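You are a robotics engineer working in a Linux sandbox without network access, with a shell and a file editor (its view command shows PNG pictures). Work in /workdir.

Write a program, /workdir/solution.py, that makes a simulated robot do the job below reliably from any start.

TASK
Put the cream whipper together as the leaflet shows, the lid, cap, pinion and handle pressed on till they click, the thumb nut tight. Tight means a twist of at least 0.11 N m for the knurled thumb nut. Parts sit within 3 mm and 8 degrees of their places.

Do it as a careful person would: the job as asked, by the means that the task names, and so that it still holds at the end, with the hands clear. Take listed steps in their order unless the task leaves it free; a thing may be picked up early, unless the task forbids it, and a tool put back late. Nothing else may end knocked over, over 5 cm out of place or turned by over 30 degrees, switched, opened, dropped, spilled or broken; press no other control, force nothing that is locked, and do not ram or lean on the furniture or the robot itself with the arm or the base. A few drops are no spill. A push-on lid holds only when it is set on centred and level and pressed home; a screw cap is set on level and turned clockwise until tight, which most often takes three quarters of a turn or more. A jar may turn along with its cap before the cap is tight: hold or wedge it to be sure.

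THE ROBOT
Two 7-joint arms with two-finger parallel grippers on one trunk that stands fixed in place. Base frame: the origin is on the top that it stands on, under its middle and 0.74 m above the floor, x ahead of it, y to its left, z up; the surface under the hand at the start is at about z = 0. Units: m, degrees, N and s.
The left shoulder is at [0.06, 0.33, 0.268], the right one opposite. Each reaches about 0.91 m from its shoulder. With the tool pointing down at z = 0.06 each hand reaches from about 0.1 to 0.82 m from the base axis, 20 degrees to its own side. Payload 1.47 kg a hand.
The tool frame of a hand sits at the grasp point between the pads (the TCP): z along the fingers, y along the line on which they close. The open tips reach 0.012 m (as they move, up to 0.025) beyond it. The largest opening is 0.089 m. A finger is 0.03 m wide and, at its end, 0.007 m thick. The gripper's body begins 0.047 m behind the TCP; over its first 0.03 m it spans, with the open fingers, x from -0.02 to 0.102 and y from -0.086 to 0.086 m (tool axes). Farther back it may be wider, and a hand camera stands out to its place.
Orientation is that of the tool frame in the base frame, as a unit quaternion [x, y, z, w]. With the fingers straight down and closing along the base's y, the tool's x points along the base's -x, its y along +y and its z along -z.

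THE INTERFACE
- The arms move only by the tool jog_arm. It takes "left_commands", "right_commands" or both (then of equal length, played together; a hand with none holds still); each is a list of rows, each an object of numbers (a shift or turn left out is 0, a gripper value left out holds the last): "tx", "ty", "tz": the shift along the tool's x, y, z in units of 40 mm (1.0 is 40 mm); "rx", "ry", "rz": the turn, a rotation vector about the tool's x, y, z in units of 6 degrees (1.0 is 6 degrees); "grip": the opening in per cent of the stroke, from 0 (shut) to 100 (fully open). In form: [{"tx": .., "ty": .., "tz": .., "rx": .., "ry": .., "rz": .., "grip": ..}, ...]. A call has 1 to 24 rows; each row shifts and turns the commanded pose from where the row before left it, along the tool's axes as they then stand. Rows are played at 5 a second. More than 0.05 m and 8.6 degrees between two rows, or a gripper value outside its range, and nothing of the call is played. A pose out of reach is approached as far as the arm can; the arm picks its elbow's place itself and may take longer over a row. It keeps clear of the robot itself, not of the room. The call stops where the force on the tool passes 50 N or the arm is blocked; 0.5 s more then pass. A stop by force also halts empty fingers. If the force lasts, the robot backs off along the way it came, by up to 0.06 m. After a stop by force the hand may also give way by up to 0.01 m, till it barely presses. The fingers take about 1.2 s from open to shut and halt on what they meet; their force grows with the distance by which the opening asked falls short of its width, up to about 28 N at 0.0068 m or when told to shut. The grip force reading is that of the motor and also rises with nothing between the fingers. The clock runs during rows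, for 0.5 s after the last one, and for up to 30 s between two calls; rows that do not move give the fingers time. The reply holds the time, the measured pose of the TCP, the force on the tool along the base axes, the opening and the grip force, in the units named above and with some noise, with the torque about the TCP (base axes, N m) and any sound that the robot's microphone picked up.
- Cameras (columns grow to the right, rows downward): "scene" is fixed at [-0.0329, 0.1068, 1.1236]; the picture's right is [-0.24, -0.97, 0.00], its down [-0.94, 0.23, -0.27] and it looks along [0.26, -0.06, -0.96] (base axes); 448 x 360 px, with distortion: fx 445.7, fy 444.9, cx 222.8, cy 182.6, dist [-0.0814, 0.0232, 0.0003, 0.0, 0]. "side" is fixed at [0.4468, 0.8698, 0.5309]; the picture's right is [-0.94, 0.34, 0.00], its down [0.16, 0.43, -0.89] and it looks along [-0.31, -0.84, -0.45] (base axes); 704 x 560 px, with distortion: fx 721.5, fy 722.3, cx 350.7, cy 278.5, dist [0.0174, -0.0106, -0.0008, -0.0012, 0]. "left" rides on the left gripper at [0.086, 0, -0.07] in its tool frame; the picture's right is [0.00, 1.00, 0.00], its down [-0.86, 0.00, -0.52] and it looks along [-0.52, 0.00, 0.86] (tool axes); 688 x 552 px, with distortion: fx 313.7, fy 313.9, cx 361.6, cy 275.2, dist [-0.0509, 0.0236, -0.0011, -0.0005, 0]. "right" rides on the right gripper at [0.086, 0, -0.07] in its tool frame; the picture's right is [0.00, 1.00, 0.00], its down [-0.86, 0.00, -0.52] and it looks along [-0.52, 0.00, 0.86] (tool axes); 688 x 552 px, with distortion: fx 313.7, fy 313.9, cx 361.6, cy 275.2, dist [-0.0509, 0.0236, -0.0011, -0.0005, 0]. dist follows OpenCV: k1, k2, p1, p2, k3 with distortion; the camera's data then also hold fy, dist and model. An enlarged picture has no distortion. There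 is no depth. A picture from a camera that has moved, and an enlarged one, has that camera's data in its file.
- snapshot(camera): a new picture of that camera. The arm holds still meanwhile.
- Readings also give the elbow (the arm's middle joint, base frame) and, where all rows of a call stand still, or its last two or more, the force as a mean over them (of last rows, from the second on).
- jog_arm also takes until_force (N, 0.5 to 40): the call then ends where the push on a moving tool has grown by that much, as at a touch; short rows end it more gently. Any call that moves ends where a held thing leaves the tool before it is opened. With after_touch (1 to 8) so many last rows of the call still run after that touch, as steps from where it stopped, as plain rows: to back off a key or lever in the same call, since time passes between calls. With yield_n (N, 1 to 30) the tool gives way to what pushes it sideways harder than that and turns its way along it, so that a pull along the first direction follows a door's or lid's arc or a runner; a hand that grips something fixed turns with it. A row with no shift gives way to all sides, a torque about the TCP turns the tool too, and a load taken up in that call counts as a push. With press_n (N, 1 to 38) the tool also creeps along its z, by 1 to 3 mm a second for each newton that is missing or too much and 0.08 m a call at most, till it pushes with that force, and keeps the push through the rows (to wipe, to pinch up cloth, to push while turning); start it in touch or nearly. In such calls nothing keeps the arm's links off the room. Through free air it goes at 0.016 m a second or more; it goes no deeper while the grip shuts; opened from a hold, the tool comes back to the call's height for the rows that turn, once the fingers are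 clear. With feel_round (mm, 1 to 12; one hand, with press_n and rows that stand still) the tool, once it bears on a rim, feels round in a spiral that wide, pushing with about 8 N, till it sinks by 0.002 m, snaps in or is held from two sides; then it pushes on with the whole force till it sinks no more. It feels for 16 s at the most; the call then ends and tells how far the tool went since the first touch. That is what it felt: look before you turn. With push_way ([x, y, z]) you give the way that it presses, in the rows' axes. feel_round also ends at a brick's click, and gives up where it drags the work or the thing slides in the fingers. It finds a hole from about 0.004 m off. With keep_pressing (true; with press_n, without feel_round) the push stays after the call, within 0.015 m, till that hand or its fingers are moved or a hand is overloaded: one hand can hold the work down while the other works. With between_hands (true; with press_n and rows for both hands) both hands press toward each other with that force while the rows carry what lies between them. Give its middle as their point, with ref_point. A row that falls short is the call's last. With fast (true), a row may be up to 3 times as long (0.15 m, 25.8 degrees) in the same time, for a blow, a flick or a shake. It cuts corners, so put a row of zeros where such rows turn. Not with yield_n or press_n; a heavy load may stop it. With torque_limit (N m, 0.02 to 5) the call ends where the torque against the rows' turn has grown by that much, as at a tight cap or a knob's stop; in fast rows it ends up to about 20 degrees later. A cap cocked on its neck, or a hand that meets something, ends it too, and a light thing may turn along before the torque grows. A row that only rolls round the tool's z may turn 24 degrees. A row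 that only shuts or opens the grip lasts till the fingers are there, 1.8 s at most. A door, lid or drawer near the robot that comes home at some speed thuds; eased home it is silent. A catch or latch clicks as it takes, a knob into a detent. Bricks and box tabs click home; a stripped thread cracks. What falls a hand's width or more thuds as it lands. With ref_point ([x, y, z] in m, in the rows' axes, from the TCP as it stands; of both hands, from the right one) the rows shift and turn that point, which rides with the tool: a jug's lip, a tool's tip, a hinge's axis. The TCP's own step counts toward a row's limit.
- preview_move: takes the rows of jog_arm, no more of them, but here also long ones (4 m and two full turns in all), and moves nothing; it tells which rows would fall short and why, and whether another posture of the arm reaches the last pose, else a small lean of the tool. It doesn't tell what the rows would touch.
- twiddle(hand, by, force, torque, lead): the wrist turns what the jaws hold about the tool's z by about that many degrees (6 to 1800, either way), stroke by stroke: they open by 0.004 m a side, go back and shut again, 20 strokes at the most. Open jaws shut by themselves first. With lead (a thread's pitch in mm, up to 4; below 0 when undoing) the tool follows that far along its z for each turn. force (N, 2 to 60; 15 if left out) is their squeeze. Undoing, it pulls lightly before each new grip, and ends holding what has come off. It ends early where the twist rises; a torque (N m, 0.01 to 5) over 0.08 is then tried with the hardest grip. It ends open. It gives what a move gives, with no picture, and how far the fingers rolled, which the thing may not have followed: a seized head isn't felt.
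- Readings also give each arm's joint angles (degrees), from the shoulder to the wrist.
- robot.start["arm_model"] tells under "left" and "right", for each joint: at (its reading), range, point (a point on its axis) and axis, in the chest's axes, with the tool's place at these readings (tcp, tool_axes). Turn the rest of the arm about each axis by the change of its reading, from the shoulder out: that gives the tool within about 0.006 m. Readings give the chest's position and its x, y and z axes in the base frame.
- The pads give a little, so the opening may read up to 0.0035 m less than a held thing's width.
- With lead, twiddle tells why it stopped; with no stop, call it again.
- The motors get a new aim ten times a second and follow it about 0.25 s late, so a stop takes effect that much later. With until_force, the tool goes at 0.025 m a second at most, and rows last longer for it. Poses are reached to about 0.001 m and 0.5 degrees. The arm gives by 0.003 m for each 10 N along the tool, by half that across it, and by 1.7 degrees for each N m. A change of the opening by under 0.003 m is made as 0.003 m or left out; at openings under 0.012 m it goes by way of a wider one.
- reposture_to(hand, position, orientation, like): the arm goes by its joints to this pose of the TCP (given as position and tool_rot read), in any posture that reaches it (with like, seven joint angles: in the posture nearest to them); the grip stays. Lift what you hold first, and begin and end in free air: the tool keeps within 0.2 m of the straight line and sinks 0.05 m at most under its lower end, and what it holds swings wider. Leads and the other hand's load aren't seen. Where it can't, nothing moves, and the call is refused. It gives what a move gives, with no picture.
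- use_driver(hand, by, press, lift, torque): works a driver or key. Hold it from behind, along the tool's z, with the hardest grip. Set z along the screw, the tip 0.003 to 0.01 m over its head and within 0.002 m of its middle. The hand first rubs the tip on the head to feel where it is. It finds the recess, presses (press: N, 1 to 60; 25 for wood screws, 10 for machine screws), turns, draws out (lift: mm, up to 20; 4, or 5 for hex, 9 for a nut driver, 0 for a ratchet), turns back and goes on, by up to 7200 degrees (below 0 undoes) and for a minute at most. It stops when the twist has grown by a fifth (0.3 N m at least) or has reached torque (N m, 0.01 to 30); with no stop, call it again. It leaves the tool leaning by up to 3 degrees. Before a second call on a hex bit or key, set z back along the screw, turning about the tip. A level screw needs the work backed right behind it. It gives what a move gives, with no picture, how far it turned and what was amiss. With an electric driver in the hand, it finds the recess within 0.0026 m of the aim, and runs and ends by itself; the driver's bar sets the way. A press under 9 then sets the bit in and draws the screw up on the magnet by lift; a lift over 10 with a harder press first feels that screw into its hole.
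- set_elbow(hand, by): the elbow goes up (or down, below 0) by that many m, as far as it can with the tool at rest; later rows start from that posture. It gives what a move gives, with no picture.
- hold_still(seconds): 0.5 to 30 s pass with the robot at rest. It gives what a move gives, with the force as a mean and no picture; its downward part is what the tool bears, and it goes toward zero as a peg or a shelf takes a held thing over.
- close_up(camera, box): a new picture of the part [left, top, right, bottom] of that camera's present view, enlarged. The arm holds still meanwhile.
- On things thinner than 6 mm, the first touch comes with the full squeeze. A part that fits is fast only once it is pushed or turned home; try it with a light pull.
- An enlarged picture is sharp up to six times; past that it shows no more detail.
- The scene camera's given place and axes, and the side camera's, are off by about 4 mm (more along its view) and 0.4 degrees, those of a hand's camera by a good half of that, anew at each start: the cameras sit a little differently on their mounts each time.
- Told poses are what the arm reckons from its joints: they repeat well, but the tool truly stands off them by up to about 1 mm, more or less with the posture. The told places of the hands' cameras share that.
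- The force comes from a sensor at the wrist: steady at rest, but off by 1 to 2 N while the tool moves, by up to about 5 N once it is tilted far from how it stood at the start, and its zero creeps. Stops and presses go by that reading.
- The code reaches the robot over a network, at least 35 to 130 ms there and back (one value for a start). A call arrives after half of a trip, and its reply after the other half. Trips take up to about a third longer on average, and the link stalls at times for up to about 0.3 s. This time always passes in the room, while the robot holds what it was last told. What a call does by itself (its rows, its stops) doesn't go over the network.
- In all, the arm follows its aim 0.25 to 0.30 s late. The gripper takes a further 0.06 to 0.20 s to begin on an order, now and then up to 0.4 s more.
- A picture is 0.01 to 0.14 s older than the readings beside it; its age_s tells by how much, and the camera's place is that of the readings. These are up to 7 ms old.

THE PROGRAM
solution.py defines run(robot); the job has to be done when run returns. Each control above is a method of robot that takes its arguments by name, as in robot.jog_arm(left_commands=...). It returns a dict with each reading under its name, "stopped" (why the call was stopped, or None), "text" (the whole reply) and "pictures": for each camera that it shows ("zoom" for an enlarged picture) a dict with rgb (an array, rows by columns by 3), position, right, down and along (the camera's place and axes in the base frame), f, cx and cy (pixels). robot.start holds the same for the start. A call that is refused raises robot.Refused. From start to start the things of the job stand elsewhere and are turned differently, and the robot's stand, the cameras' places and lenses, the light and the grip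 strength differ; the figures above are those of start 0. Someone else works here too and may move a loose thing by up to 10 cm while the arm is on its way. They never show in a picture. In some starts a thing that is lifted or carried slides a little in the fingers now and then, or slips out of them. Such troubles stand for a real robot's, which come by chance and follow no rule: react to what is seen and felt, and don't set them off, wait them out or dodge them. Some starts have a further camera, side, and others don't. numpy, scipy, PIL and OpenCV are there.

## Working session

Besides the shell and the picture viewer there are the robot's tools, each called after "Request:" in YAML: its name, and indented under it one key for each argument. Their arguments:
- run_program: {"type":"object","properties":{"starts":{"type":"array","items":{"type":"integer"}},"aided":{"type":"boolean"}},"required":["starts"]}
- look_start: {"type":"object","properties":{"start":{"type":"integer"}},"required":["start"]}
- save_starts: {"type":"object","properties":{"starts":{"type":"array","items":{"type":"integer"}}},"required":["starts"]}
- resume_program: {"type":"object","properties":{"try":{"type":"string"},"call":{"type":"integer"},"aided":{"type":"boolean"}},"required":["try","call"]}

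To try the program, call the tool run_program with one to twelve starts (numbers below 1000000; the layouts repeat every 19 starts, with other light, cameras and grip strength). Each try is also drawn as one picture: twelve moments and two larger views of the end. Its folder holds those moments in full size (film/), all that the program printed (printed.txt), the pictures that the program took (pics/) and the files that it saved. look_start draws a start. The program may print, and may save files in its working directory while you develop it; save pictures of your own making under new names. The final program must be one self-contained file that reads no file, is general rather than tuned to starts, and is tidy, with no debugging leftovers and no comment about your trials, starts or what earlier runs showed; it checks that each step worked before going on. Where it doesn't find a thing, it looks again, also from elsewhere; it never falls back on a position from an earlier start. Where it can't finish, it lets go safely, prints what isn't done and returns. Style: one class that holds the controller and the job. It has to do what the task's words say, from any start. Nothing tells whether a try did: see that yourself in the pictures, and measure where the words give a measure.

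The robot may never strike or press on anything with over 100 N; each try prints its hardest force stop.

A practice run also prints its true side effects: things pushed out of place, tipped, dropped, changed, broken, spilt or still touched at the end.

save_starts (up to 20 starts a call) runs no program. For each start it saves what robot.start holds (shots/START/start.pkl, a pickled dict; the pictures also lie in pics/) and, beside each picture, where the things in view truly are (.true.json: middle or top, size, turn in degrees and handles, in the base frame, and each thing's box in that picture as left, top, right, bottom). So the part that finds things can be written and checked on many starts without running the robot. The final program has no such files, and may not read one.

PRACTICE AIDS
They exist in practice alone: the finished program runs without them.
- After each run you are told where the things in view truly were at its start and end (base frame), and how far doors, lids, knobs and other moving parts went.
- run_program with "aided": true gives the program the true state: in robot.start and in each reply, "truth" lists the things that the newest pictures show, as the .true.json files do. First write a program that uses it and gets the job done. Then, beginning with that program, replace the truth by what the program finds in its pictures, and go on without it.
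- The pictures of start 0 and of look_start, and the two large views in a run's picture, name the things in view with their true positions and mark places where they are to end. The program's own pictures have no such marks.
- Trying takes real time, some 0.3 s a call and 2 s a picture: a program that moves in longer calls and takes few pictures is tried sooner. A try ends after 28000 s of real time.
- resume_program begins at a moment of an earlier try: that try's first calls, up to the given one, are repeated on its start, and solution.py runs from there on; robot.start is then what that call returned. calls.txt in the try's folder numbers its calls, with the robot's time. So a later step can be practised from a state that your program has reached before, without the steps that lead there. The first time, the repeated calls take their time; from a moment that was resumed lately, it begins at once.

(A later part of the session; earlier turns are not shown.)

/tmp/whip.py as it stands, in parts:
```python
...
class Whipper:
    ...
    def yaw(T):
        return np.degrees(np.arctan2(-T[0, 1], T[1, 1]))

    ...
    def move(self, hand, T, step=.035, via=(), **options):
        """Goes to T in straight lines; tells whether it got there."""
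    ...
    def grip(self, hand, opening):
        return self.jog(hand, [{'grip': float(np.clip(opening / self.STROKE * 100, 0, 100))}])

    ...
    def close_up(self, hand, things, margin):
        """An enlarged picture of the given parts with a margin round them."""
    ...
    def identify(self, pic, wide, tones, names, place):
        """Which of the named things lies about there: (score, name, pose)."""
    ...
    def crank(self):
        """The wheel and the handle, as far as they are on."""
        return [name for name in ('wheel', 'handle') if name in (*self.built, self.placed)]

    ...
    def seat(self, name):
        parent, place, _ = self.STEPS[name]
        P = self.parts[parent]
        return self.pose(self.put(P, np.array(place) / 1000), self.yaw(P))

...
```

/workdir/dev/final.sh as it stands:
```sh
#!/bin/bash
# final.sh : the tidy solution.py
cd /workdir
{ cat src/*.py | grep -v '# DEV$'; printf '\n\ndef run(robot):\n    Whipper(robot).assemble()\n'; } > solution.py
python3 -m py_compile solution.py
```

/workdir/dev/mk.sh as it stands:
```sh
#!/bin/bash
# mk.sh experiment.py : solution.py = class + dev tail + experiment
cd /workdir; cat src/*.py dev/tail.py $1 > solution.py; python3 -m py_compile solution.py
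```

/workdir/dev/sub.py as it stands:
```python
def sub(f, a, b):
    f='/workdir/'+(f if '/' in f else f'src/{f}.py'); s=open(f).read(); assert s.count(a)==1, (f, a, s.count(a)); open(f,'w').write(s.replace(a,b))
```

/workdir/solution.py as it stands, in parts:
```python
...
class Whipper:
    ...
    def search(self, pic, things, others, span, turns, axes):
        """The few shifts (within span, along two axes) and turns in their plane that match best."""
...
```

View /workdir/runs/053_start227/film.png

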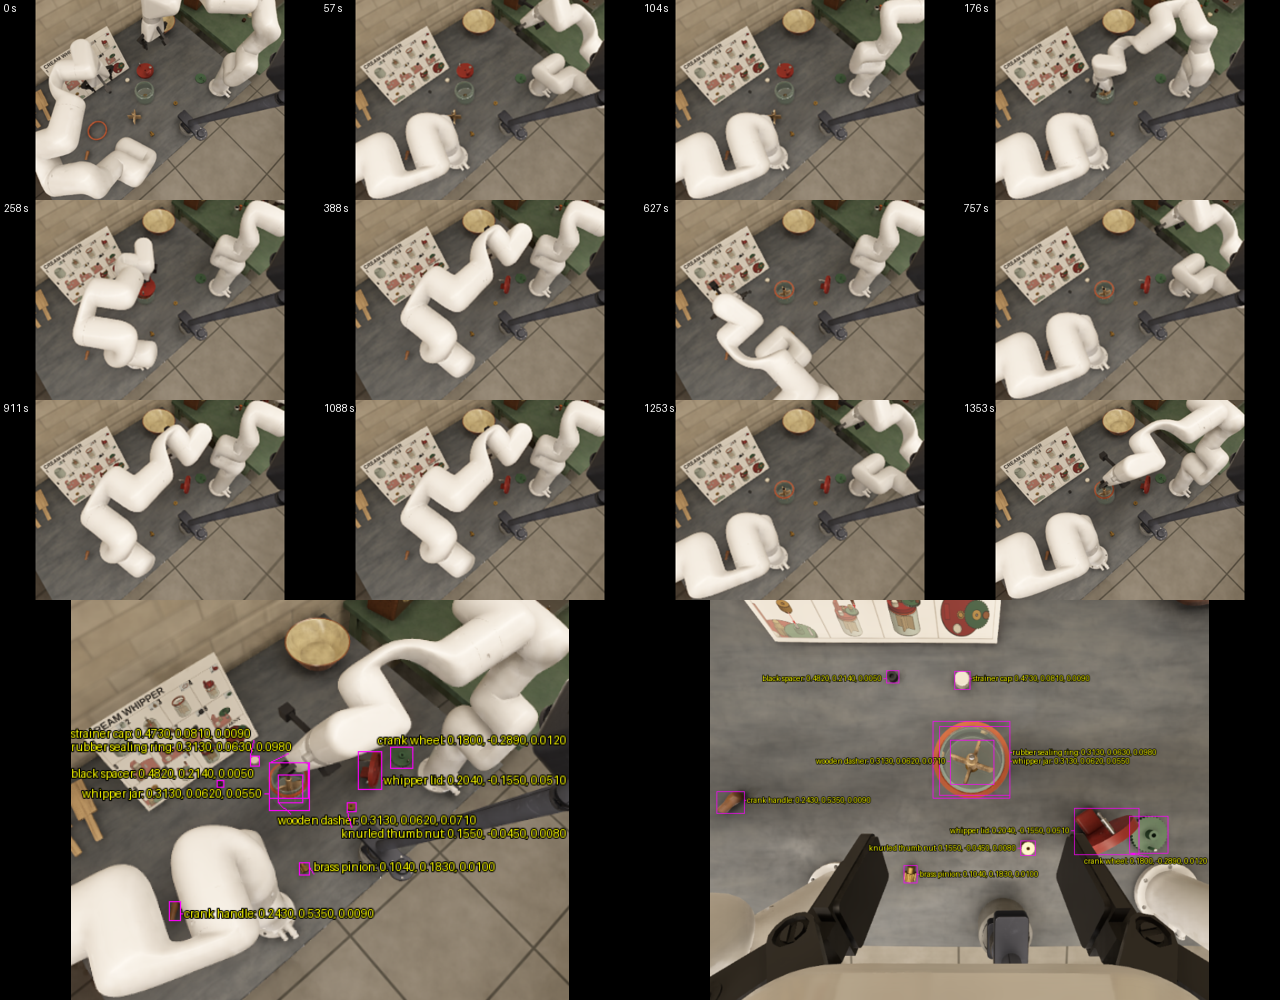

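```bash
cd /workdir; grep -h "^on whipper" runs/0[45]*/log.txt | awk '{print $3, $NF}' | sort | uniq -c | awk '$3>0{printf "%s:%s(x%s) ", $2,$3,$1}'; echo; echo; for d in runs/02[5-9]* runs/03[0-6]* runs/044* runs/052*; do [ -f $d/log.txt ] && grep -h -A1 "   SLIP" $d/log.txt | grep -v '^--' | paste - - | sed -E 's/ +/ /g; s/.*at \[(.*)\].*Setback: the (\w+).*/\2 \1/' ; done | awk '{print $1, int($4)}' | sort -k1,1 -k2n | awk '{a[$1]=a[$1]" "$2} END{for(k in a) print k, a[k]}'; echo; cat runs/03[78]*/printed.txt runs/051*/printed.txt | grep slipped | sort | uniq -c; grep -h -E "TRUTH (lid|wheel)" runs/02[5-9]*/log.txt runs/03[0-6]*/log.txt runs/044*/log.txt | awk '{for(i=1;i<=NF;i++) if($i=="tilt" && $(i+1)>20) print $2, $(i+1)}' | sort | uniq -c
```

```text
cap:0.5(x1) cap:0.67(x1) lid:0.42(x1) lid:0.43(x3) lid:0.44(x4) lid:0.45(x2) lid:0.46(x3) lid:0.47(x2) lid:0.48(x1) lid:0.49(x2) lid:0.5(x2) pinion:0.62(x1) pinion:0.64(x4) pinion:0.65(x3) pinion:0.66(x2) pinion:0.67(x7) pinion:0.68(x5) pinion:0.69(x3) pinion:0.7(x1) pinion:0.71(x1) ring:0.83(x1) ring:0.84(x1) ring:0.85(x6) ring:0.87(x1) ring:0.88(x2) ring:0.89(x1) spacer:0.71(x1) spacer:0.72(x1) 

pinion  68 69 80 120
cap  107
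wheel  73 73 76 121
nut  73 74
lid  92 92
ring  66 68 68 68 68 69 69 70 73 150 157 188 189 215 215 215 216
dasher  149 150 197 197 197 198 198 198 198 198 198
handle  61 66 92 93 93 94 97

      1 Setback: the cap has slipped out of the fingers.
      3 Setback: the dasher has slipped out of the fingers.
      1 Setback: the lid has slipped out of the fingers.
      3 Setback: the nut has slipped out of the fingers.
      6 Setback: the pinion has slipped out of the fingers.
      4 Setback: the ring has slipped out of the fingers.
      1 Setback: the spacer has slipped out of the fingers.
      2 Setback: the wheel has slipped out of the fingers.
```

```bash
cd /workdir; . dev/env; cd dev; python3 - <<'E'
from sub import sub
sub('f_find', '''                score, found, T = self.identify(pic, wide, tones, [name], place)
                print('on whipper', name, place, round(score, 2))  # DEV
                if found:
''', '''                score, _, T = self.identify(pic, wide, tones, [name], place)
                print('on whipper', name, place, round(score, 2))  # DEV
                if score > .56:
''')
E
cd ..; ( echo "RUN, SEED, TODO = '052_start227', 2, [(.003, .005), (.002, .01), (0, .02)]"; cat dev/e24.py ) > /tmp/e.py; dev/mk.sh /tmp/e.py
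```

```text
(no output)
```

Request:
resume_program:
  try: "052_start227"
  call: 161
  aided: true

```text
start 227: the program ran to its end; ended at 287 s after 43 calls; force stops 0; side effects: none; picture: runs/054_start227/film.png
truly, at the start (base frame, m): whipper jar middle [0.313, 0.062, 0.055], turned -1.0 degrees; wooden dasher middle [0.241, 0.198, 0.062], turned -131.0 degrees; rubber sealing ring middle [0.324, 0.412, 0.004], turned -159.0 degrees; black spacer middle [0.482, 0.214, 0.005], turned -125.0 degrees; crank wheel middle [0.18, -0.289, 0.012], turned -180.0 degrees; whipper lid middle [0.455, -0.05, 0.028], turned 8.0 degrees; strainer cap middle [0.473, 0.081, 0.009], turned -89.0 degrees; brass pinion middle [0.104, 0.183, 0.01], turned -11.0 degrees; knurled thumb nut middle [0.155, -0.045, 0.008], turned 153.0 degrees; crank handle middle [0.243, 0.535, 0.009], turned 130.0 degrees; whipper leaflet middle [0.642, 0.224, 0.133], turned -91.0 degrees
truly, at the end (base frame, m): whipper jar middle [0.313, 0.062, 0.055], turned -1.0 degrees; wooden dasher middle [0.313, 0.061, 0.071], turned -109.0 degrees; rubber sealing ring middle [0.313, 0.062, 0.098], turned -19.0 degrees; black spacer middle [0.482, 0.214, 0.005], turned -125.0 degrees; crank wheel middle [0.18, -0.289, 0.012], turned -180.0 degrees; whipper lid middle [0.313, 0.062, 0.13], turned -51.0 degrees; strainer cap middle [0.473, 0.081, 0.009], turned -89.0 degrees; brass pinion middle [0.104, 0.183, 0.01], turned -11.0 degrees; knurled thumb nut middle [0.155, -0.045, 0.008], turned 153.0 degrees; crank handle middle [0.243, 0.535, 0.009], turned 130.0 degrees; whipper leaflet middle [0.642, 0.224, 0.133], turned -91.0 degrees
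```

```bash
cd /workdir; grep -v -E "^   >|still there|^spot|^  ->|identify_(nut|cap|spacer|pinion|handle|bowl|dasher|wheel)" runs/054_start227/log.txt | cut -c1-170 | head -50
```

```text
leaflet 4.3 7.3 [(array([638., 220.]), 0), (array([654., 204.]), 0)]
k075_measure_lid s87 at [453.59 -50.93  -0.74] lean 0.0 yaw 8.4 ERR [-1.41 -0.93 -1.34] tilt 0
  gripped lid off [ 0.07  0.22 -0.14] tilt 0 l t 241.4 F [0.1, 1.6, 1.1] M [-0.03, 0.05, 0.0] w 0.0141
k076_load_lid s85 at [451.91 -51.95  39.94] lean 0.1 yaw 8.4 own [  7.83 -39.3   51.56] change [ 0.76 -0.3  -0.57] rot [ 0.39 -0.08 -0.04] ERR [-1.13 -0.9  -0.66] tilt 0
  carry lid 0 [0.28 0.67 0.32 1.22 0.41 0.33] [0.09 0.11 0.18 0.18 0.2  0.21 0.21 0.21 0.21]
k077_load_lid s84 at [312.26  62.66 170.79] lean 0.1 yaw -49.8 own [  7.8  -39.28  51.61] change [-0.03  0.02  0.05] rot [ 0.02 -0.   -0.02] ERR [-0.72 -0.38 -0.81] tilt 
k078_whipper_jar s55 at [311.93  62.07  -0.07] lean 0.0 yaw 90.0 ERR [-1.08  0.07 -1.17] tilt 0
   TRUTH lid [313.  66. 154.] -> [313.  62. 132.] tilt 0 call 180
LETTING GO lid r3 h5 truly (array([  1.07,  -0.07, 132.07]), 0)
Setback: the lid was let go.
k079_whipper_lid s88 at [313.12  60.75 103.02] lean 0.0 yaw -50.6 ERR [ 0.11 -1.25 -1.58] tilt 0
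k080_seated_lid s86 at [313.21  60.84 102.92] lean 0.3 yaw -50.5 ERR [ 0.06 -1.15 -1.69] tilt 0
  seated off [0.04 0.08 0.52] yaw -139.67013095876933
== dump c2_1 call 191 t 266.6 cpu 7
  pressed 8 left 1.7 side [-0.16  0.04] l t 279.4 F [-1.1, -0.3, 7.4] M [0.02, 0.09, 0.0] w 0.0156
  pressed 14 left 1.6 side [-0.26 -0.16] l t 281.4 F [-1.2, 1.7, 14.4] M [0.09, 0.08, 0.01] w 0.0156
  pressed 20 left 0.6 side [-0.56  0.14] l t 283.4 F [-1.2, 0.5, 18.6] M [-0.02, 0.02, 0.01] w 0.0156
k081_whipper_lid s79 at [312.59  60.7  101.81] lean 0.0 yaw -50.8 ERR [-0.41 -1.31 -0.79] tilt 0
k082_seated_lid s89 at [312.62  60.72 101.83] lean 0.2 yaw -50.8 ERR [-0.45 -1.31 -0.77] tilt 0
  seated off [-0.02 -0.   -0.57] yaw -139.71418464782354
CYCLE OK
== dump end call 204 t 285.8 cpu 8
```

```bash
cd /workdir; . dev/env; dev/final.sh; python3 dev/lint.py; cp solution.py dev/final_055.py; cp -r src dev/src_055; md5sum solution.py
cat > dev/chk.py <<'E'
# chk.py : paste run replies on stdin; prints the worst misses of the end truth
import sys, re, numpy as np
for blk in re.split(r'(?m)^start ', sys.stdin.read())[1:]:
    m = re.search(r'at the end \(base frame, m\): (.*)', blk)
    T = {n.split()[-1]: (np.array(eval(c)) * 1000, float(y)) for n, c, y in re.findall(r'([a-z ]+) middle (\[.*?\]), turned (\S+)', m[1])}
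    def at(P, x, y, z):
        a = np.radians(P[1]); return np.r_[P[0][0] + x * np.cos(a) - y * np.sin(a), P[0][1] + x * np.sin(a) + y * np.cos(a), z]
    want = dict(dasher=at(T['jar'], 0, 0, 71), ring=at(T['jar'], 0, 0, 98), lid=at(T['jar'], 0, 0, 130), cap=at(T['lid'], -12, -36, 125), pinion=at(T['lid'], 0, 0, 131),
                spacer=at(T['lid'], 46, 0, 121), wheel=at(T['lid'], 46, 0, 137), nut=at(T['lid'], 46, 0, 151), handle=at(T['wheel'], 27, 0, 158))
    e = {n: np.linalg.norm(T[n][0] - p) for n, p in want.items()}
    print(blk[:4], max(e, key=e.get), round(max(e.values()), 1), 'crank', (T['wheel'][1] - T['lid'][1] + 180) % 360 - 180)
E
```

```text
stored never read {'lost'}
undefined set()
long []
d57d504d28fd3d256d927aa44a2c08c2  solution.py
```

Request:
run_program:
  starts: [229,230,231,232,233,234,235,236,237,238]
  aided: false

```text
start 229: the program ran to its end; ended at 1081 s after 570 calls; force stops 0; side effects: none; picture: runs/055_start229/film.png
truly, at the start (base frame, m): whipper jar middle [0.296, 0.096, 0.055], turned 125.0 degrees; wooden dasher middle [0.221, 0.271, 0.062], turned -87.0 degrees; rubber sealing ring middle [0.271, 0.428, 0.004], turned 175.0 degrees; black spacer middle [0.154, 0.082, 0.005], turned 160.0 degrees; crank wheel middle [0.123, -0.014, 0.012], turned -84.0 degrees; whipper lid middle [0.308, -0.087, 0.028], turned -165.0 degrees; strainer cap middle [0.458, -0.111, 0.009], turned -171.0 degrees; brass pinion middle [0.348, 0.24, 0.01], turned -156.0 degrees; knurled thumb nut middle [0.454, 0.009, 0.008], turned 91.0 degrees; crank handle middle [0.083, 0.101, 0.009], turned 124.0 degrees; whipper leaflet middle [0.608, 0.083, 0.133], turned -93.0 degrees
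truly, at the end (base frame, m): whipper jar middle [0.296, 0.096, 0.055], turned 125.0 degrees; wooden dasher middle [0.296, 0.096, 0.071], turned -111.0 degrees; rubber sealing ring middle [0.296, 0.096, 0.098], turned 175.0 degrees; black spacer middle [0.28, 0.139, 0.121], turned -41.0 degrees; crank wheel middle [0.28, 0.139, 0.137], turned 108.0 degrees; whipper lid middle [0.296, 0.096, 0.13], turned 110.0 degrees; strainer cap middle [0.334, 0.097, 0.125], turned 49.0 degrees; brass pinion middle [0.296, 0.096, 0.131], turned 43.0 degrees; knurled thumb nut middle [0.28, 0.14, 0.151], turned 39.0 degrees; crank handle middle [0.272, 0.165, 0.158], turned -100.0 degrees
Setback: the ring is not where it was.
Setback: there is no room to take the handle.
Setback: there is no room to take the handle.
The whipper is put together.

start 230: the program ran to its end; ended at 1001 s after 550 calls; force stops 0; side effects: none; picture: runs/055_start230/film.png
truly, at the start (base frame, m): whipper jar middle [0.033, 0.16, 0.055], turned 58.0 degrees; wooden dasher middle [0.223, 0.346, 0.062], turned 103.0 degrees; rubber sealing ring middle [0.27, 0.519, 0.004], turned 100.0 degrees; black spacer middle [0.339, 0.03, 0.005], turned -170.0 degrees; crank wheel middle [0.195, -0.239, 0.012], turned 166.0 degrees; whipper lid middle [0.292, 0.125, 0.028], turned -6.0 degrees; strainer cap middle [0.118, -0.074, 0.009], turned 126.0 degrees; brass pinion middle [0.087, 0.427, 0.01], turned 97.0 degrees; knurled thumb nut middle [0.168, 0.151, 0.008], turned 111.0 degrees; crank handle middle [0.204, 0.229, 0.009], turned -177.0 degrees; whipper leaflet middle [0.512, 0.164, 0.133], turned -91.0 degrees
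truly, at the end (base frame, m): whipper jar middle [0.032, 0.155, 0.055], turned 54.0 degrees; wooden dasher middle [0.032, 0.155, 0.071], turned 6.0 degrees; rubber sealing ring middle [0.032, 0.154, 0.098], turned -43.0 degrees; black spacer middle [-0.012, 0.166, 0.121], turned 86.0 degrees; crank wheel middle [-0.012, 0.166, 0.137], turned 165.0 degrees; whipper lid middle [0.032, 0.155, 0.13], turned 166.0 degrees; strainer cap middle [0.053, 0.187, 0.125], turned 81.0 degrees; brass pinion middle [0.032, 0.155, 0.131], turned -18.0 degrees; knurled thumb nut middle [-0.012, 0.166, 0.151], turned -24.0 degrees; crank handle middle [-0.038, 0.173, 0.158], turned -9.0 degrees
Setback: the dasher lies badly in the fingers.
The whipper is put together.

start 231: the program ran to its end; ended at 1033 s after 538 calls; force stops 0; side effects: none; picture: runs/055_start231/film.png
truly, at the start (base frame, m): whipper jar middle [0.205, 0.067, 0.055], turned -144.0 degrees; wooden dasher middle [0.38, 0.193, 0.062], turned -57.0 degrees; rubber sealing ring middle [0.464, 0.404, 0.004], turned -83.0 degrees; black spacer middle [0.275, -0.053, 0.005], turned -165.0 degrees; crank wheel middle [0.483, -0.37, 0.012], turned 14.0 degrees; whipper lid middle [0.321, -0.21, 0.028], turned -6.0 degrees; strainer cap middle [0.338, -0.399, 0.009], turned 8.0 degrees; brass pinion middle [0.4, 0.017, 0.01], turned 72.0 degrees; knurled thumb nut middle [0.47, -0.056, 0.008], turned -47.0 degrees; crank handle middle [0.198, 0.238, 0.009], turned 117.0 degrees; whipper leaflet middle [0.663, -0.037, 0.133], turned -84.0 degrees; cream pancheon middle [0.682, -0.46, 0.04], turned -90.0 degrees
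truly, at the end (base frame, m): whipper jar middle [0.209, 0.065, 0.055], turned -144.0 degrees; wooden dasher middle [0.209, 0.065, 0.071], turned 166.0 degrees; rubber sealing ring middle [0.208, 0.065, 0.098], turned -103.0 degrees; black spacer middle [0.254, 0.057, 0.121], turned -147.0 degrees; crank wheel middle [0.254, 0.057, 0.137], turned -13.0 degrees; whipper lid middle [0.209, 0.065, 0.13], turned -10.0 degrees; strainer cap middle [0.19, 0.032, 0.125], turned 95.0 degrees; brass pinion middle [0.209, 0.065, 0.131], turned 45.0 degrees; knurled thumb nut middle [0.254, 0.057, 0.151], turned 64.0 degrees; crank handle middle [0.28, 0.051, 0.158], turned 134.0 degrees
Setback: the lid is not where it was.
Setback: the pinion has slipped out of the fingers.
The whipper is put together.

start 232: the program ran to its end; ended at 1143 s after 569 calls; force stops 0; side effects: none; picture: runs/055_start232/film.png
truly, at the start (base frame, m): whipper jar middle [0.386, 0.112, 0.055], turned 115.0 degrees; wooden dasher middle [0.344, 0.308, 0.062], turned -82.0 degrees; rubber sealing ring middle [0.377, 0.482, 0.004], turned 126.0 degrees; black spacer middle [0.214, 0.029, 0.005], turned 105.0 degrees; crank wheel middle [0.279, -0.278, 0.012], turned 28.0 degrees; whipper lid middle [0.38, -0.156, 0.028], turned -3.0 degrees; strainer cap middle [0.394, -0.005, 0.009], turned 122.0 degrees; brass pinion middle [0.149, 0.069, 0.01], turned -133.0 degrees; knurled thumb nut middle [0.202, -0.034, 0.008], turned 1.0 degrees; crank handle middle [0.265, 0.154, 0.009], turned 133.0 degrees; whipper leaflet middle [0.63, 0.18, 0.133], turned -97.0 degrees
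truly, at the end (base frame, m): whipper jar middle [0.385, 0.11, 0.055], turned 112.0 degrees; wooden dasher middle [0.385, 0.11, 0.071], turned -74.0 degrees; rubber sealing ring middle [0.386, 0.11, 0.098], turned 123.0 degrees; black spacer middle [0.368, 0.068, 0.121], turned -37.0 degrees; crank wheel middle [0.367, 0.068, 0.137], turned -115.0 degrees; whipper lid middle [0.385, 0.11, 0.13], turned -113.0 degrees; strainer cap middle [0.357, 0.135, 0.125], turned -161.0 degrees; brass pinion middle [0.385, 0.11, 0.131], turned 65.0 degrees; knurled thumb nut middle [0.367, 0.068, 0.151], turned -119.0 degrees; crank handle middle [0.356, 0.043, 0.158], turned 6.0 degrees
Setback: the pinion is not where it was.
The whipper is put together.

start 233: the program ran to its end; ended at 1048 s after 548 calls; force stops 0; side effects: none; picture: runs/055_start233/film.png
truly, at the start (base frame, m): whipper jar middle [0.408, 0.105, 0.055], turned 89.0 degrees; wooden dasher middle [0.388, 0.243, 0.062], turned 53.0 degrees; rubber sealing ring middle [0.376, 0.424, 0.004], turned 66.0 degrees; black spacer middle [0.408, -0.014, 0.005], turned 130.0 degrees; crank wheel middle [0.182, -0.241, 0.012], turned 130.0 degrees; whipper lid middle [0.401, -0.249, 0.028], turned -133.0 degrees; strainer cap middle [0.388, -0.418, 0.009], turned -97.0 degrees; brass pinion middle [0.185, 0.062, 0.01], turned -144.0 degrees; knurled thumb nut middle [0.345, 0.0, 0.008], turned -128.0 degrees; crank handle middle [0.271, 0.083, 0.009], turned -29.0 degrees; whipper leaflet middle [0.663, 0.041, 0.133], turned -105.0 degrees
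truly, at the end (base frame, m): whipper jar middle [0.404, 0.108, 0.055], turned 83.0 degrees; wooden dasher middle [0.404, 0.109, 0.071], turned -57.0 degrees; rubber sealing ring middle [0.404, 0.108, 0.098], turned -39.0 degrees; black spacer middle [0.424, 0.15, 0.121], turned 0.0 degrees; crank wheel middle [0.424, 0.149, 0.137], turned 61.0 degrees; whipper lid middle [0.404, 0.108, 0.13], turned 64.0 degrees; strainer cap middle [0.43, 0.082, 0.125], turned 78.0 degrees; brass pinion middle [0.404, 0.109, 0.131], turned 29.0 degrees; knurled thumb nut middle [0.424, 0.15, 0.151], turned -86.0 degrees; crank handle middle [0.437, 0.173, 0.158], turned 21.0 degrees
Setback: the wheel lies badly in the fingers.
The whipper is put together.

start 234: the program ran to its end; ended at 1253 s after 669 calls; force stops 0; side effects: none; picture: runs/055_start234/film.png
truly, at the start (base frame, m): whipper jar middle [0.363, -0.069, 0.055], turned -165.0 degrees; wooden dasher middle [0.35, 0.146, 0.062], turned -98.0 degrees; rubber sealing ring middle [0.21, 0.47, 0.004], turned -44.0 degrees; black spacer middle [0.259, 0.196, 0.005], turned 165.0 degrees; crank wheel middle [0.223, -0.409, 0.012], turned 125.0 degrees; whipper lid middle [0.181, -0.011, 0.028], turned 162.0 degrees; strainer cap middle [0.222, -0.279, 0.009], turned -55.0 degrees; brass pinion middle [0.481, 0.35, 0.01], turned -159.0 degrees; knurled thumb nut middle [0.24, -0.165, 0.008], turned 168.0 degrees; crank handle middle [0.159, 0.114, 0.009], turned -168.0 degrees; whipper leaflet middle [0.58, -0.043, 0.133], turned -84.0 degrees; cream pancheon middle [0.632, -0.46, 0.04], turned -90.0 degrees
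truly, at the end (base frame, m): whipper jar middle [0.359, -0.066, 0.055], turned -163.0 degrees; wooden dasher middle [0.36, -0.066, 0.071], turned -155.0 degrees; rubber sealing ring middle [0.359, -0.066, 0.098], turned 138.0 degrees; black spacer middle [0.329, -0.032, 0.121], turned -77.0 degrees; crank wheel middle [0.329, -0.032, 0.137], turned 130.0 degrees; whipper lid middle [0.359, -0.066, 0.13], turned 131.0 degrees; strainer cap middle [0.394, -0.051, 0.125], turned 46.0 degrees; brass pinion middle [0.36, -0.066, 0.131], turned -56.0 degrees; knurled thumb nut middle [0.329, -0.032, 0.151], turned 155.0 degrees; crank handle middle [0.312, -0.011, 0.158], turned 70.0 degrees
Setback: the fingers missed the ring.
The crank does not point outward.
The whipper is put together.

start 235: the program ran to its end; ended at 975 s after 523 calls; force stops 0; side effects: none; picture: runs/055_start235/film.png
truly, at the start (base frame, m): whipper jar middle [0.237, 0.138, 0.055], turned 66.0 degrees; wooden dasher middle [0.415, 0.139, 0.062], turned 79.0 degrees; rubber sealing ring middle [0.439, 0.37, 0.004], turned -76.0 degrees; black spacer middle [0.458, 0.008, 0.005], turned -3.0 degrees; crank wheel middle [0.3, -0.333, 0.012], turned -108.0 degrees; whipper lid middle [0.287, -0.096, 0.028], turned 93.0 degrees; strainer cap middle [0.398, -0.116, 0.009], turned 158.0 degrees; brass pinion middle [0.257, 0.298, 0.01], turned -14.0 degrees; knurled thumb nut middle [0.228, -0.218, 0.008], turned -37.0 degrees; crank handle middle [0.378, 0.516, 0.009], turned 16.0 degrees; whipper leaflet middle [0.672, 0.252, 0.133], turned -100.0 degrees
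truly, at the end (base frame, m): whipper jar middle [0.237, 0.135, 0.055], turned 67.0 degrees; wooden dasher middle [0.237, 0.135, 0.071], turned -12.0 degrees; rubber sealing ring middle [0.237, 0.135, 0.098], turned -133.0 degrees; black spacer middle [0.254, 0.092, 0.121], turned 59.0 degrees; crank wheel middle [0.254, 0.092, 0.137], turned -69.0 degrees; whipper lid middle [0.237, 0.135, 0.13], turned -68.0 degrees; strainer cap middle [0.199, 0.133, 0.125], turned -139.0 degrees; brass pinion middle [0.237, 0.135, 0.131], turned -76.0 degrees; knurled thumb nut middle [0.254, 0.092, 0.151], turned 177.0 degrees; crank handle middle [0.263, 0.067, 0.158], turned 113.0 degrees
Setback: the nut does not go on.
The whipper is put together.

start 236: the program ran to its end; ended at 1052 s after 563 calls; force stops 0; side effects: none; picture: runs/055_start236/film.png
truly, at the start (base frame, m): whipper jar middle [0.284, -0.006, 0.055], turned -44.0 degrees; wooden dasher middle [0.398, 0.198, 0.062], turned -161.0 degrees; rubber sealing ring middle [0.45, 0.383, 0.004], turned -99.0 degrees; black spacer middle [0.492, -0.295, 0.005], turned -62.0 degrees; crank wheel middle [0.367, -0.367, 0.012], turned 160.0 degrees; whipper lid middle [0.333, -0.195, 0.028], turned -14.0 degrees; strainer cap middle [0.485, -0.028, 0.009], turned 151.0 degrees; brass pinion middle [0.225, 0.259, 0.01], turned 97.0 degrees; knurled thumb nut middle [0.208, -0.186, 0.008], turned 2.0 degrees; crank handle middle [0.247, 0.155, 0.009], turned 133.0 degrees; whipper leaflet middle [0.66, 0.184, 0.133], turned -93.0 degrees
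truly, at the end (base frame, m): whipper jar middle [0.286, -0.006, 0.055], turned -47.0 degrees; wooden dasher middle [0.285, -0.006, 0.071], turned 97.0 degrees; rubber sealing ring middle [0.286, -0.006, 0.098], turned -127.0 degrees; black spacer middle [0.33, -0.017, 0.121], turned -5.0 degrees; crank wheel middle [0.33, -0.016, 0.137], turned -14.0 degrees; whipper lid middle [0.286, -0.006, 0.13], turned -13.0 degrees; strainer cap middle [0.266, -0.038, 0.125], turned 109.0 degrees; brass pinion middle [0.285, -0.006, 0.131], turned 129.0 degrees; knurled thumb nut middle [0.33, -0.016, 0.151], turned 162.0 degrees; crank handle middle [0.356, -0.023, 0.158], turned -153.0 degrees
Setback: the ring has slipped out of the fingers.
Setback: the ring has slipped out of the fingers.
Setback: the pinion has slipped out of the fingers.
The whipper is put together.

start 237: the program ran to its end; ended at 1049 s after 537 calls; force stops 0; side effects: none; picture: runs/055_start237/film.png
truly, at the start (base frame, m): whipper jar middle [0.334, -0.041, 0.055], turned -6.0 degrees; wooden dasher middle [0.123, 0.202, 0.062], turned 166.0 degrees; rubber sealing ring middle [0.274, 0.218, 0.004], turned 129.0 degrees; black spacer middle [0.449, -0.089, 0.005], turned -61.0 degrees; crank wheel middle [0.23, -0.412, 0.012], turned 66.0 degrees; whipper lid middle [0.336, -0.233, 0.028], turned -35.0 degrees; strainer cap middle [0.387, -0.446, 0.009], turned 111.0 degrees; brass pinion middle [0.276, 0.058, 0.01], turned -35.0 degrees; knurled thumb nut middle [0.355, -0.37, 0.008], turned 175.0 degrees; crank handle middle [0.476, 0.009, 0.009], turned 5.0 degrees; whipper leaflet middle [0.647, -0.045, 0.133], turned -86.0 degrees; cream pancheon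 middle [0.682, -0.56, 0.04], turned -90.0 degrees
truly, at the end (base frame, m): whipper jar middle [0.332, -0.039, 0.055], turned -8.0 degrees; wooden dasher middle [0.332, -0.039, 0.071], turned -179.0 degrees; rubber sealing ring middle [0.333, -0.04, 0.098], turned -152.0 degrees; black spacer middle [0.332, 0.007, 0.121], turned -125.0 degrees; crank wheel middle [0.332, 0.007, 0.137], turned 88.0 degrees; whipper lid middle [0.332, -0.039, 0.13], turned 89.0 degrees; strainer cap middle [0.368, -0.051, 0.125], turned -151.0 degrees; brass pinion middle [0.332, -0.039, 0.131], turned -127.0 degrees; knurled thumb nut middle [0.332, 0.007, 0.151], turned -98.0 degrees; crank handle middle [0.334, 0.034, 0.158], turned 108.0 degrees
The whipper is put together.

start 238: the program ran to its end; ended at 1081 s after 599 calls; force stops 0; side effects: none; picture: runs/055_start238/film.png
truly, at the start (base frame, m): whipper jar middle [0.293, -0.103, 0.055], turned -54.0 degrees; wooden dasher middle [0.357, 0.072, 0.062], turned 87.0 degrees; rubber sealing ring middle [0.265, 0.381, 0.004], turned -70.0 degrees; black spacer middle [0.115, -0.153, 0.005], turned -93.0 degrees; crank wheel middle [0.194, -0.43, 0.012], turned 130.0 degrees; whipper lid middle [0.467, -0.374, 0.028], turned 140.0 degrees; strainer cap middle [0.478, -0.19, 0.009], turned 60.0 degrees; brass pinion middle [0.446, 0.176, 0.01], turned -48.0 degrees; knurled thumb nut middle [0.416, -0.147, 0.008], turned -30.0 degrees; crank handle middle [0.444, 0.013, 0.009], turned 18.0 degrees; cream pancheon middle [0.682, -0.56, 0.04], turned -90.0 degrees
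truly, at the end (base frame, m): whipper jar middle [0.294, -0.105, 0.055], turned -60.0 degrees; wooden dasher middle [0.294, -0.105, 0.071], turned 49.0 degrees; rubber sealing ring middle [0.294, -0.105, 0.098], turned -116.0 degrees; black spacer middle [0.261, -0.137, 0.121], turned -117.0 degrees; crank wheel middle [0.261, -0.137, 0.137], turned -138.0 degrees; whipper lid middle [0.294, -0.105, 0.13], turned -136.0 degrees; strainer cap middle [0.278, -0.071, 0.125], turned -47.0 degrees; brass pinion middle [0.294, -0.105, 0.131], turned -18.0 degrees; knurled thumb nut middle [0.261, -0.137, 0.151], turned -128.0 degrees; crank handle middle [0.241, -0.155, 0.158], turned 33.0 degrees
Setback: the pinion is not where it was.
The crank does not point outward.
The whipper is put together.
```

```bash
cd /workdir; md5sum solution.py; . dev/env; python3 - <<'E'
import numpy as np
# jar, dasher, ring, spacer, wheel(+yaw), lid(+yaw), cap, pinion, nut, handle : x, y in mm, from the replies
R={229:((296,96),(296,96),(296,96),(280,139),(280,139,108),(296,96,110),(334,97),(296,96),(280,140),(272,165)),
230:((32,155),(32,155),(32,154),(-12,166),(-12,166,165),(32,155,166),(53,187),(32,155),(-12,166),(-38,173)),
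231:((209,65),(209,65),(208,65),(254,57),(254,57,-13),(209,65,-10),(190,32),(209,65),(254,57),(280,51)),
232:((385,110),(385,110),(386,110),(368,68),(367,68,-115),(385,110,-113),(357,135),(385,110),(367,68),(356,43)),
233:((404,108),(404,109),(404,108),(424,150),(424,149,61),(404,108,64),(430,82),(404,109),(424,150),(437,173)),
234:((359,-66),(360,-66),(359,-66),(329,-32),(329,-32,130),(359,-66,131),(394,-51),(360,-66),(329,-32),(312,-11)),
235:((237,135),(237,135),(237,135),(254,92),(254,92,-69),(237,135,-68),(199,133),(237,135),(254,92),(263,67)),
236:((286,-6),(285,-6),(286,-6),(330,-17),(330,-16,-14),(286,-6,-13),(266,-38),(285,-6),(330,-16),(356,-23)),
237:((332,-39),(332,-39),(333,-40),(332,7),(332,7,88),(332,-39,89),(368,-51),(332,-39),(332,7),(334,34)),
238:((294,-105),(294,-105),(294,-105),(261,-137),(261,-137,-138),(294,-105,-136),(278,-71),(294,-105),(261,-137),(241,-155))}
def at(P,x,y):
    a=np.radians(P[2]);return np.array([P[0]+x*np.cos(a)-y*np.sin(a),P[1]+x*np.sin(a)+y*np.cos(a)])
for s,(j,d,r,sp,w,l,c,p,n,h) in R.items():
    e=dict(dasher=np.subtract(d,j),ring=np.subtract(r,j),lid=np.subtract(l[:2],j),cap=c-at(l,-12,-36),pinion=p-at(l,0,0),spacer=sp-at(l,46,0),wheel=w[:2]-at(l,46,0),nut=n-at(l,46,0),handle=h-at(w,27,0))
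    e={k:np.linalg.norm(v) for k,v in e.items()};k=max(e,key=e.get);print(s,k,round(e[k],1),'crank',w[2]-l[2])
E
for s in 234 238; do echo; echo $s; awk '{print $1,$2,$4}' runs/055_start$s/calls.txt | grep -n twiddle | tr '\n' ';'; ls runs/055_start$s/pics | grep png | tail -62 | tr '\n' ' '; done
```

```text
d57d504d28fd3d256d927aa44a2c08c2  solution.py
229 nut 0.8 crank -2
230 ring 1.0 crank -1
231 cap 1.0 crank -3
232 spacer 1.0 crank -2
233 cap 1.2 crank -3
234 dasher 1.0 crank -1
235 handle 0.7 crank -1
236 spacer 1.0 crank -1
237 ring 1.4 crank -1
238 cap 0.4 crank -2

234
546:546 903.5 twiddle;549:549 947.8 twiddle;552:552 992.3 twiddle;555:555 1037.8 twiddle;558:558 1059.0 twiddle;398_zoom.png 402_zoom.png 403_zoom.png 405_zoom.png 406_zoom.png 425_zoom.png 426_zoom.png 427_scene.png 433_zoom.png 439_zoom.png 443_zoom.png 444_zoom.png 446_zoom.png 447_zoom.png 456_zoom.png 457_zoom.png 458_scene.png 464_zoom.png 470_zoom.png 474_zoom.png 475_zoom.png 478_zoom.png 485_zoom.png 486_zoom.png 497_zoom.png 509_zoom.png 520_zoom.png 532_zoom.png 543_zoom.png 555_zoom.png 566_zoom.png 567_scene.png 578_zoom.png 584_zoom.png 587_zoom.png 588_zoom.png 590_zoom.png 591_zoom.png 597_zoom.png 601_zoom.png 604_zoom.png 608_zoom.png 613_zoom.png 614_zoom.png 615_scene.png 620_left.png 624_left.png 625_zoom.png 635_zoom.png 641_zoom.png 644_zoom.png 661_zoom.png 667_zoom.png 670_zoom.png 687_zoom.png 693_zoom.png 697_zoom.png 698_zoom.png 700_zoom.png 701_zoom.png 718_zoom.png 719_zoom.png 
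238
496:496 781.6 twiddle;499:499 826.1 twiddle;502:502 860.8 twiddle;505:505 904.1 twiddle;508:508 934.0 twiddle;333_zoom.png 334_scene.png 339_zoom.png 345_zoom.png 349_zoom.png 350_zoom.png 352_zoom.png 353_zoom.png 373_zoom.png 374_zoom.png 375_scene.png 381_zoom.png 387_zoom.png 391_zoom.png 392_zoom.png 394_zoom.png 395_zoom.png 404_zoom.png 405_zoom.png 406_scene.png 412_zoom.png 418_zoom.png 423_zoom.png 424_zoom.png 426_zoom.png 432_zoom.png 433_zoom.png 450_zoom.png 462_zoom.png 473_zoom.png 484_zoom.png 496_zoom.png 507_zoom.png 519_zoom.png 520_scene.png 526_zoom.png 532_zoom.png 535_zoom.png 536_zoom.png 538_zoom.png 539_zoom.png 545_zoom.png 549_zoom.png 552_zoom.png 556_zoom.png 561_zoom.png 562_zoom.png 563_scene.png 573_zoom.png 579_zoom.png 582_zoom.png 594_zoom.png 600_zoom.png 603_zoom.png 614_zoom.png 620_zoom.png 624_zoom.png 625_zoom.png 628_zoom.png 629_zoom.png 646_zoom.png 647_zoom.png 
```

```bash
cd /workdir; . dev/env; python3 - <<'E'
import cv2,numpy as np
rows=[]
for s,ns in ((234,(485,497,509,520,532,543,555,566)),(238,(432,450,462,473,484,496,507,519))):
    ims=[cv2.rotate(cv2.resize(cv2.imread(f'runs/055_start{s}/pics/{n}_zoom.png'),(340,273),interpolation=cv2.INTER_AREA),cv2.ROTATE_180) for n in ns]
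    rows+=[np.hstack(ims[:4]),np.hstack(ims[4:])]
cv2.imwrite('v/a.png',np.vstack(rows))
E
```

```text
(no output)
```

View /workdir/v/a.png

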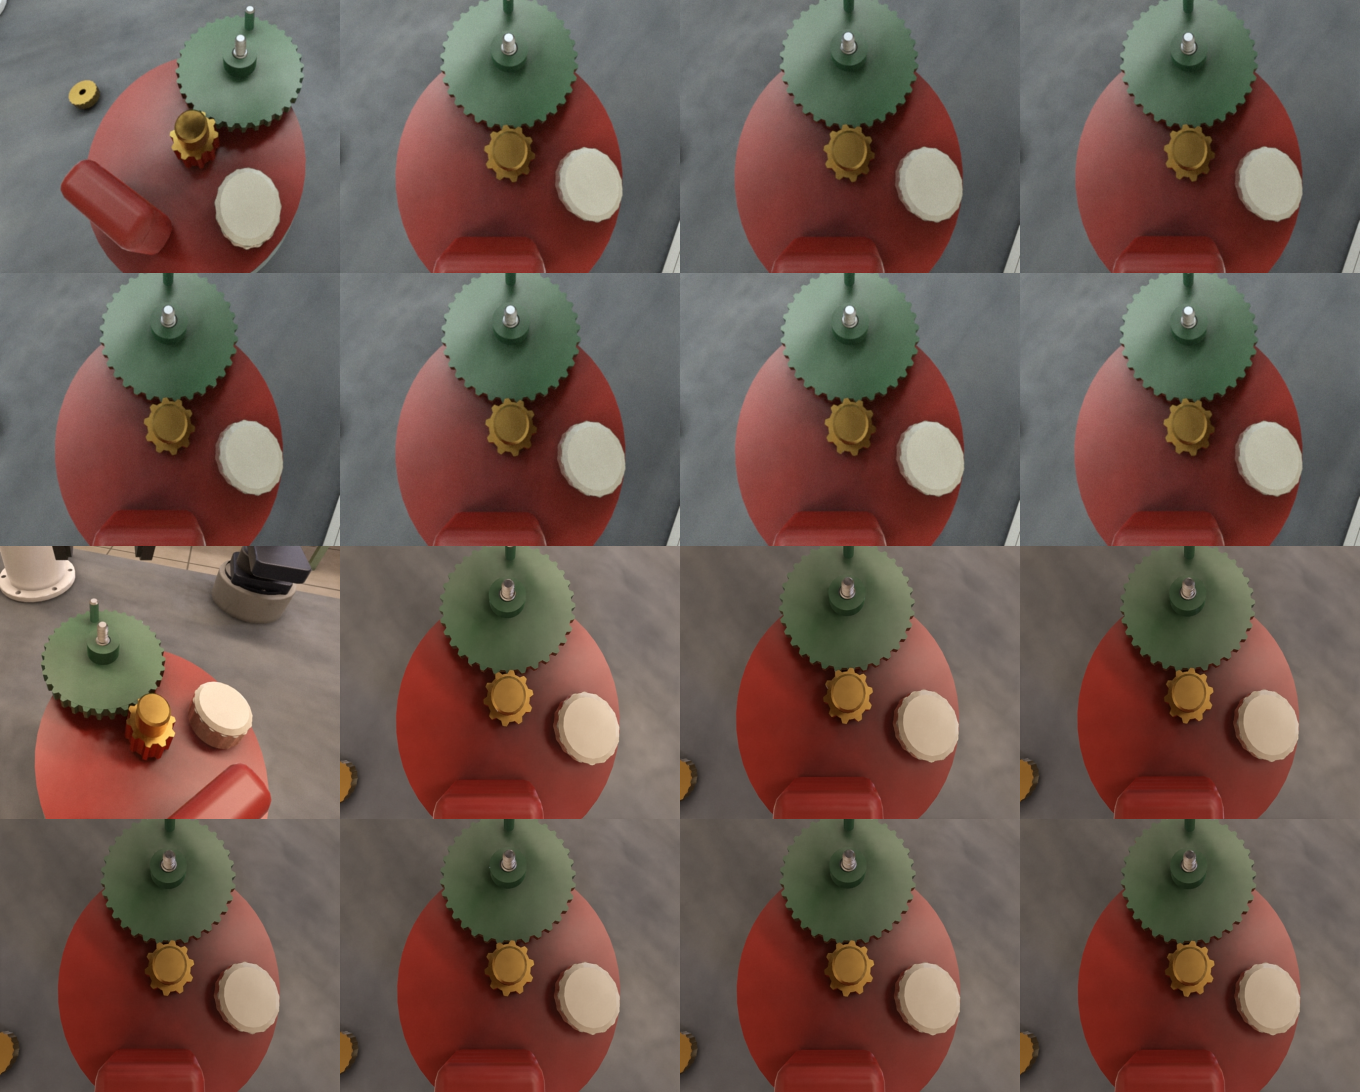

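```bash
cd /workdir; . dev/env; cd dev; python3 - <<'E'
from sub import sub
sub('f_look', '''        pic = self.close_up(hand, things, span + .008)
''', '''        pic = self.close_up(hand, things + [(name, self.parts[name]) for name in self.crank()], span + .008)
''')
sub('h_handle', '''    def set_crank(self):''', '''    def crank_turn(self):
        """By how many degrees the crank is turned away from pointing outward."""
        return self.yaw(np.linalg.inv(self.seat('wheel')) @ self.parts['wheel'])

    def set_crank(self):''')
sub('h_handle', '''            off = self.yaw(np.linalg.inv(self.seat('wheel')) @ self.parts['wheel'])
''', '''            off = self.crank_turn()
''')
sub('h_handle', '''            if not o:
                break
            if self.move(o['hand'], o['tool'], step=.004, until_force=4):
                self.grip(o['hand'], width)''', '''            if not o:
                return
            if self.move(o['hand'], o['tool'], step=.004, until_force=4):
                self.grip(o['hand'], width)''')
sub('h_handle', '''        print('The crank does not point outward.')
''', '')
sub('i_job', '''        undone = [name for name in self.STEPS if name not in self.built]
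''', '''        undone = [name for name in self.STEPS if name not in self.built]
        if 'wheel' in self.built and abs(self.crank_turn()) > 8:
            undone.append('turning the crank outward')
''')
E
cd ..; for s in 230 233; do ls runs/055_start$s/pics | grep png | grep -v -E "^000" | awk -F_ '{printf "%s%s ", $1, ($2=="zoom.png"?"":"("substr($2,1,1)")")}'; echo; echo; done
```

```text
011(l) 012 014 015 016 017 018 019 021 022 023 024 025 027 032(l) 033 034 039(l) 040 041 050(r) 051 052 053 054 056 060(r) 061 067 072 076 081 087 093 105 110 115 119 125 131 132(s) 139 146 151 158 165(s) 171 178 182 183 185 186 193 194 195(s) 204 210 218 219 221 222 229 230 231(s) 237 244 248 249 252 253 272 273 274(s) 280 286 291 292 294 295 316 317 318(s) 326 333 340 352 358 362 363 365 366 390 391 392(s) 398 404 409 410 412 413 419 420 421(s) 430 436 440 457 463 467 468 470 479 480 481(s) 487 493 497 498 500 501 506 510 513 517 522 523 524(s) 536 542 546 563 569 573 574 576 577 596 597 

006(l) 007 009 010 011 012 013 014 015 017 018 019 020 021 026(l) 028 029 030 031 032 037(l) 038 047(r) 048 053 058 063 067 074 080 087 092 097 101 107 113 114(s) 124 131 135 136 139 140 146 147 149(s) 159 166 171 172 174 175 182 183 184(s) 193 199 204 205 207 208 229 230 231(s) 237 244 249 250 252 253 273 274 275(s) 287 293 298 309 316 319 331 337 342 343 345 346 365 366 367(s) 373 379 384 385 387 388 396 397 398(s) 405 412 417 423(s) 429 435 439 440 443 449 450 451(s) 462 468 471 472 475 476 482 486 489 493 498 499 500(s) 508 514 517 534 540 544 545 547 548 568 569 583 595 
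```

```bash
cd /workdir; . dev/env; python3 - <<'E'
import cv2,numpy as np
rows=[]
for s,ns in ((230,(139,146,151,158)),(233,(405,412,417,435))):
    ims=[cv2.rotate(cv2.resize(cv2.imread(f'runs/055_start{s}/pics/{n}_zoom.png'),(340,273),interpolation=cv2.INTER_AREA),cv2.ROTATE_180) for n in ns]
    rows+=[np.hstack(ims)]
cv2.imwrite('v/a.png',np.vstack(rows))
E
```

```text
(no output)
```

View /workdir/v/a.png

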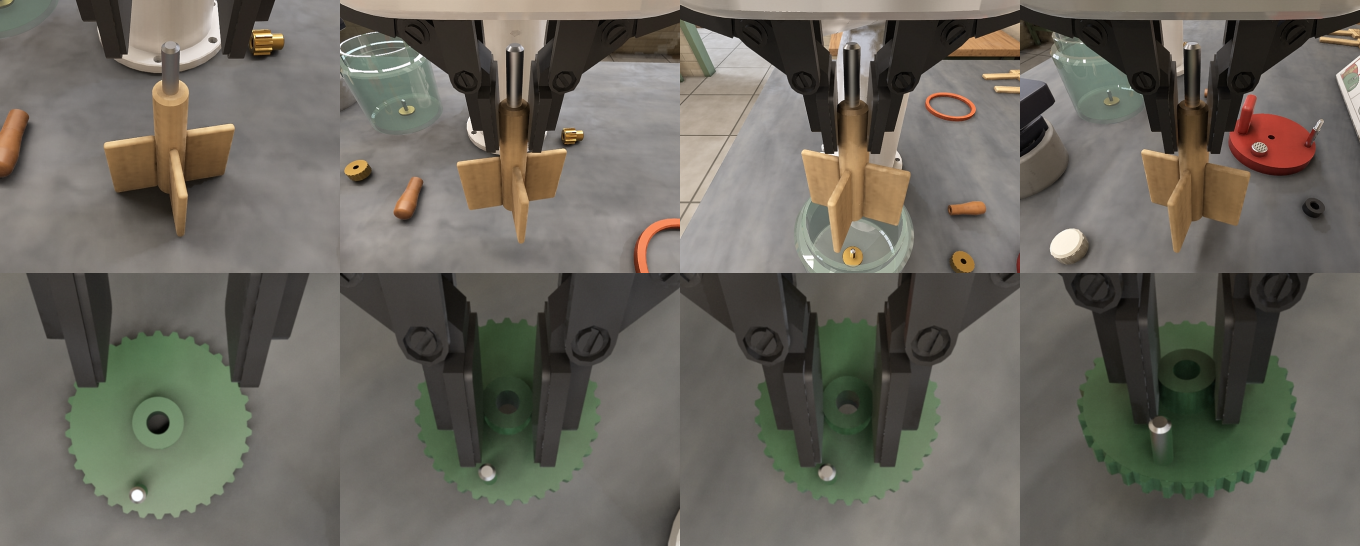

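```bash
cd /workdir; . dev/env; dev/final.sh; python3 dev/lint.py; cp solution.py dev/final_056.py; cp -r src dev/src_056; diff dev/final_055.py solution.py; md5sum solution.py
```

```text
stored never read {'lost'}
undefined set()
long []
1217c1217
<         pic = self.close_up(hand, things, span + .008)
---
>         pic = self.close_up(hand, things + [(name, self.parts[name]) for name in self.crank()], span + .008)
1725a1726,1729
>     def crank_turn(self):
>         """By how many degrees the crank is turned away from pointing outward."""
>         return self.yaw(np.linalg.inv(self.seat('wheel')) @ self.parts['wheel'])
> 
1730c1734
<             off = self.yaw(np.linalg.inv(self.seat('wheel')) @ self.parts['wheel'])
---
>             off = self.crank_turn()
1739c1743
<                 break
---
>                 return
1745d1748
<         print('The crank does not point outward.')
1931a1935,1936
>         if 'wheel' in self.built and abs(self.crank_turn()) > 8:
>             undone.append('turning the crank outward')
40a7bb90829a91e3a332432c7e465ce2  solution.py
```

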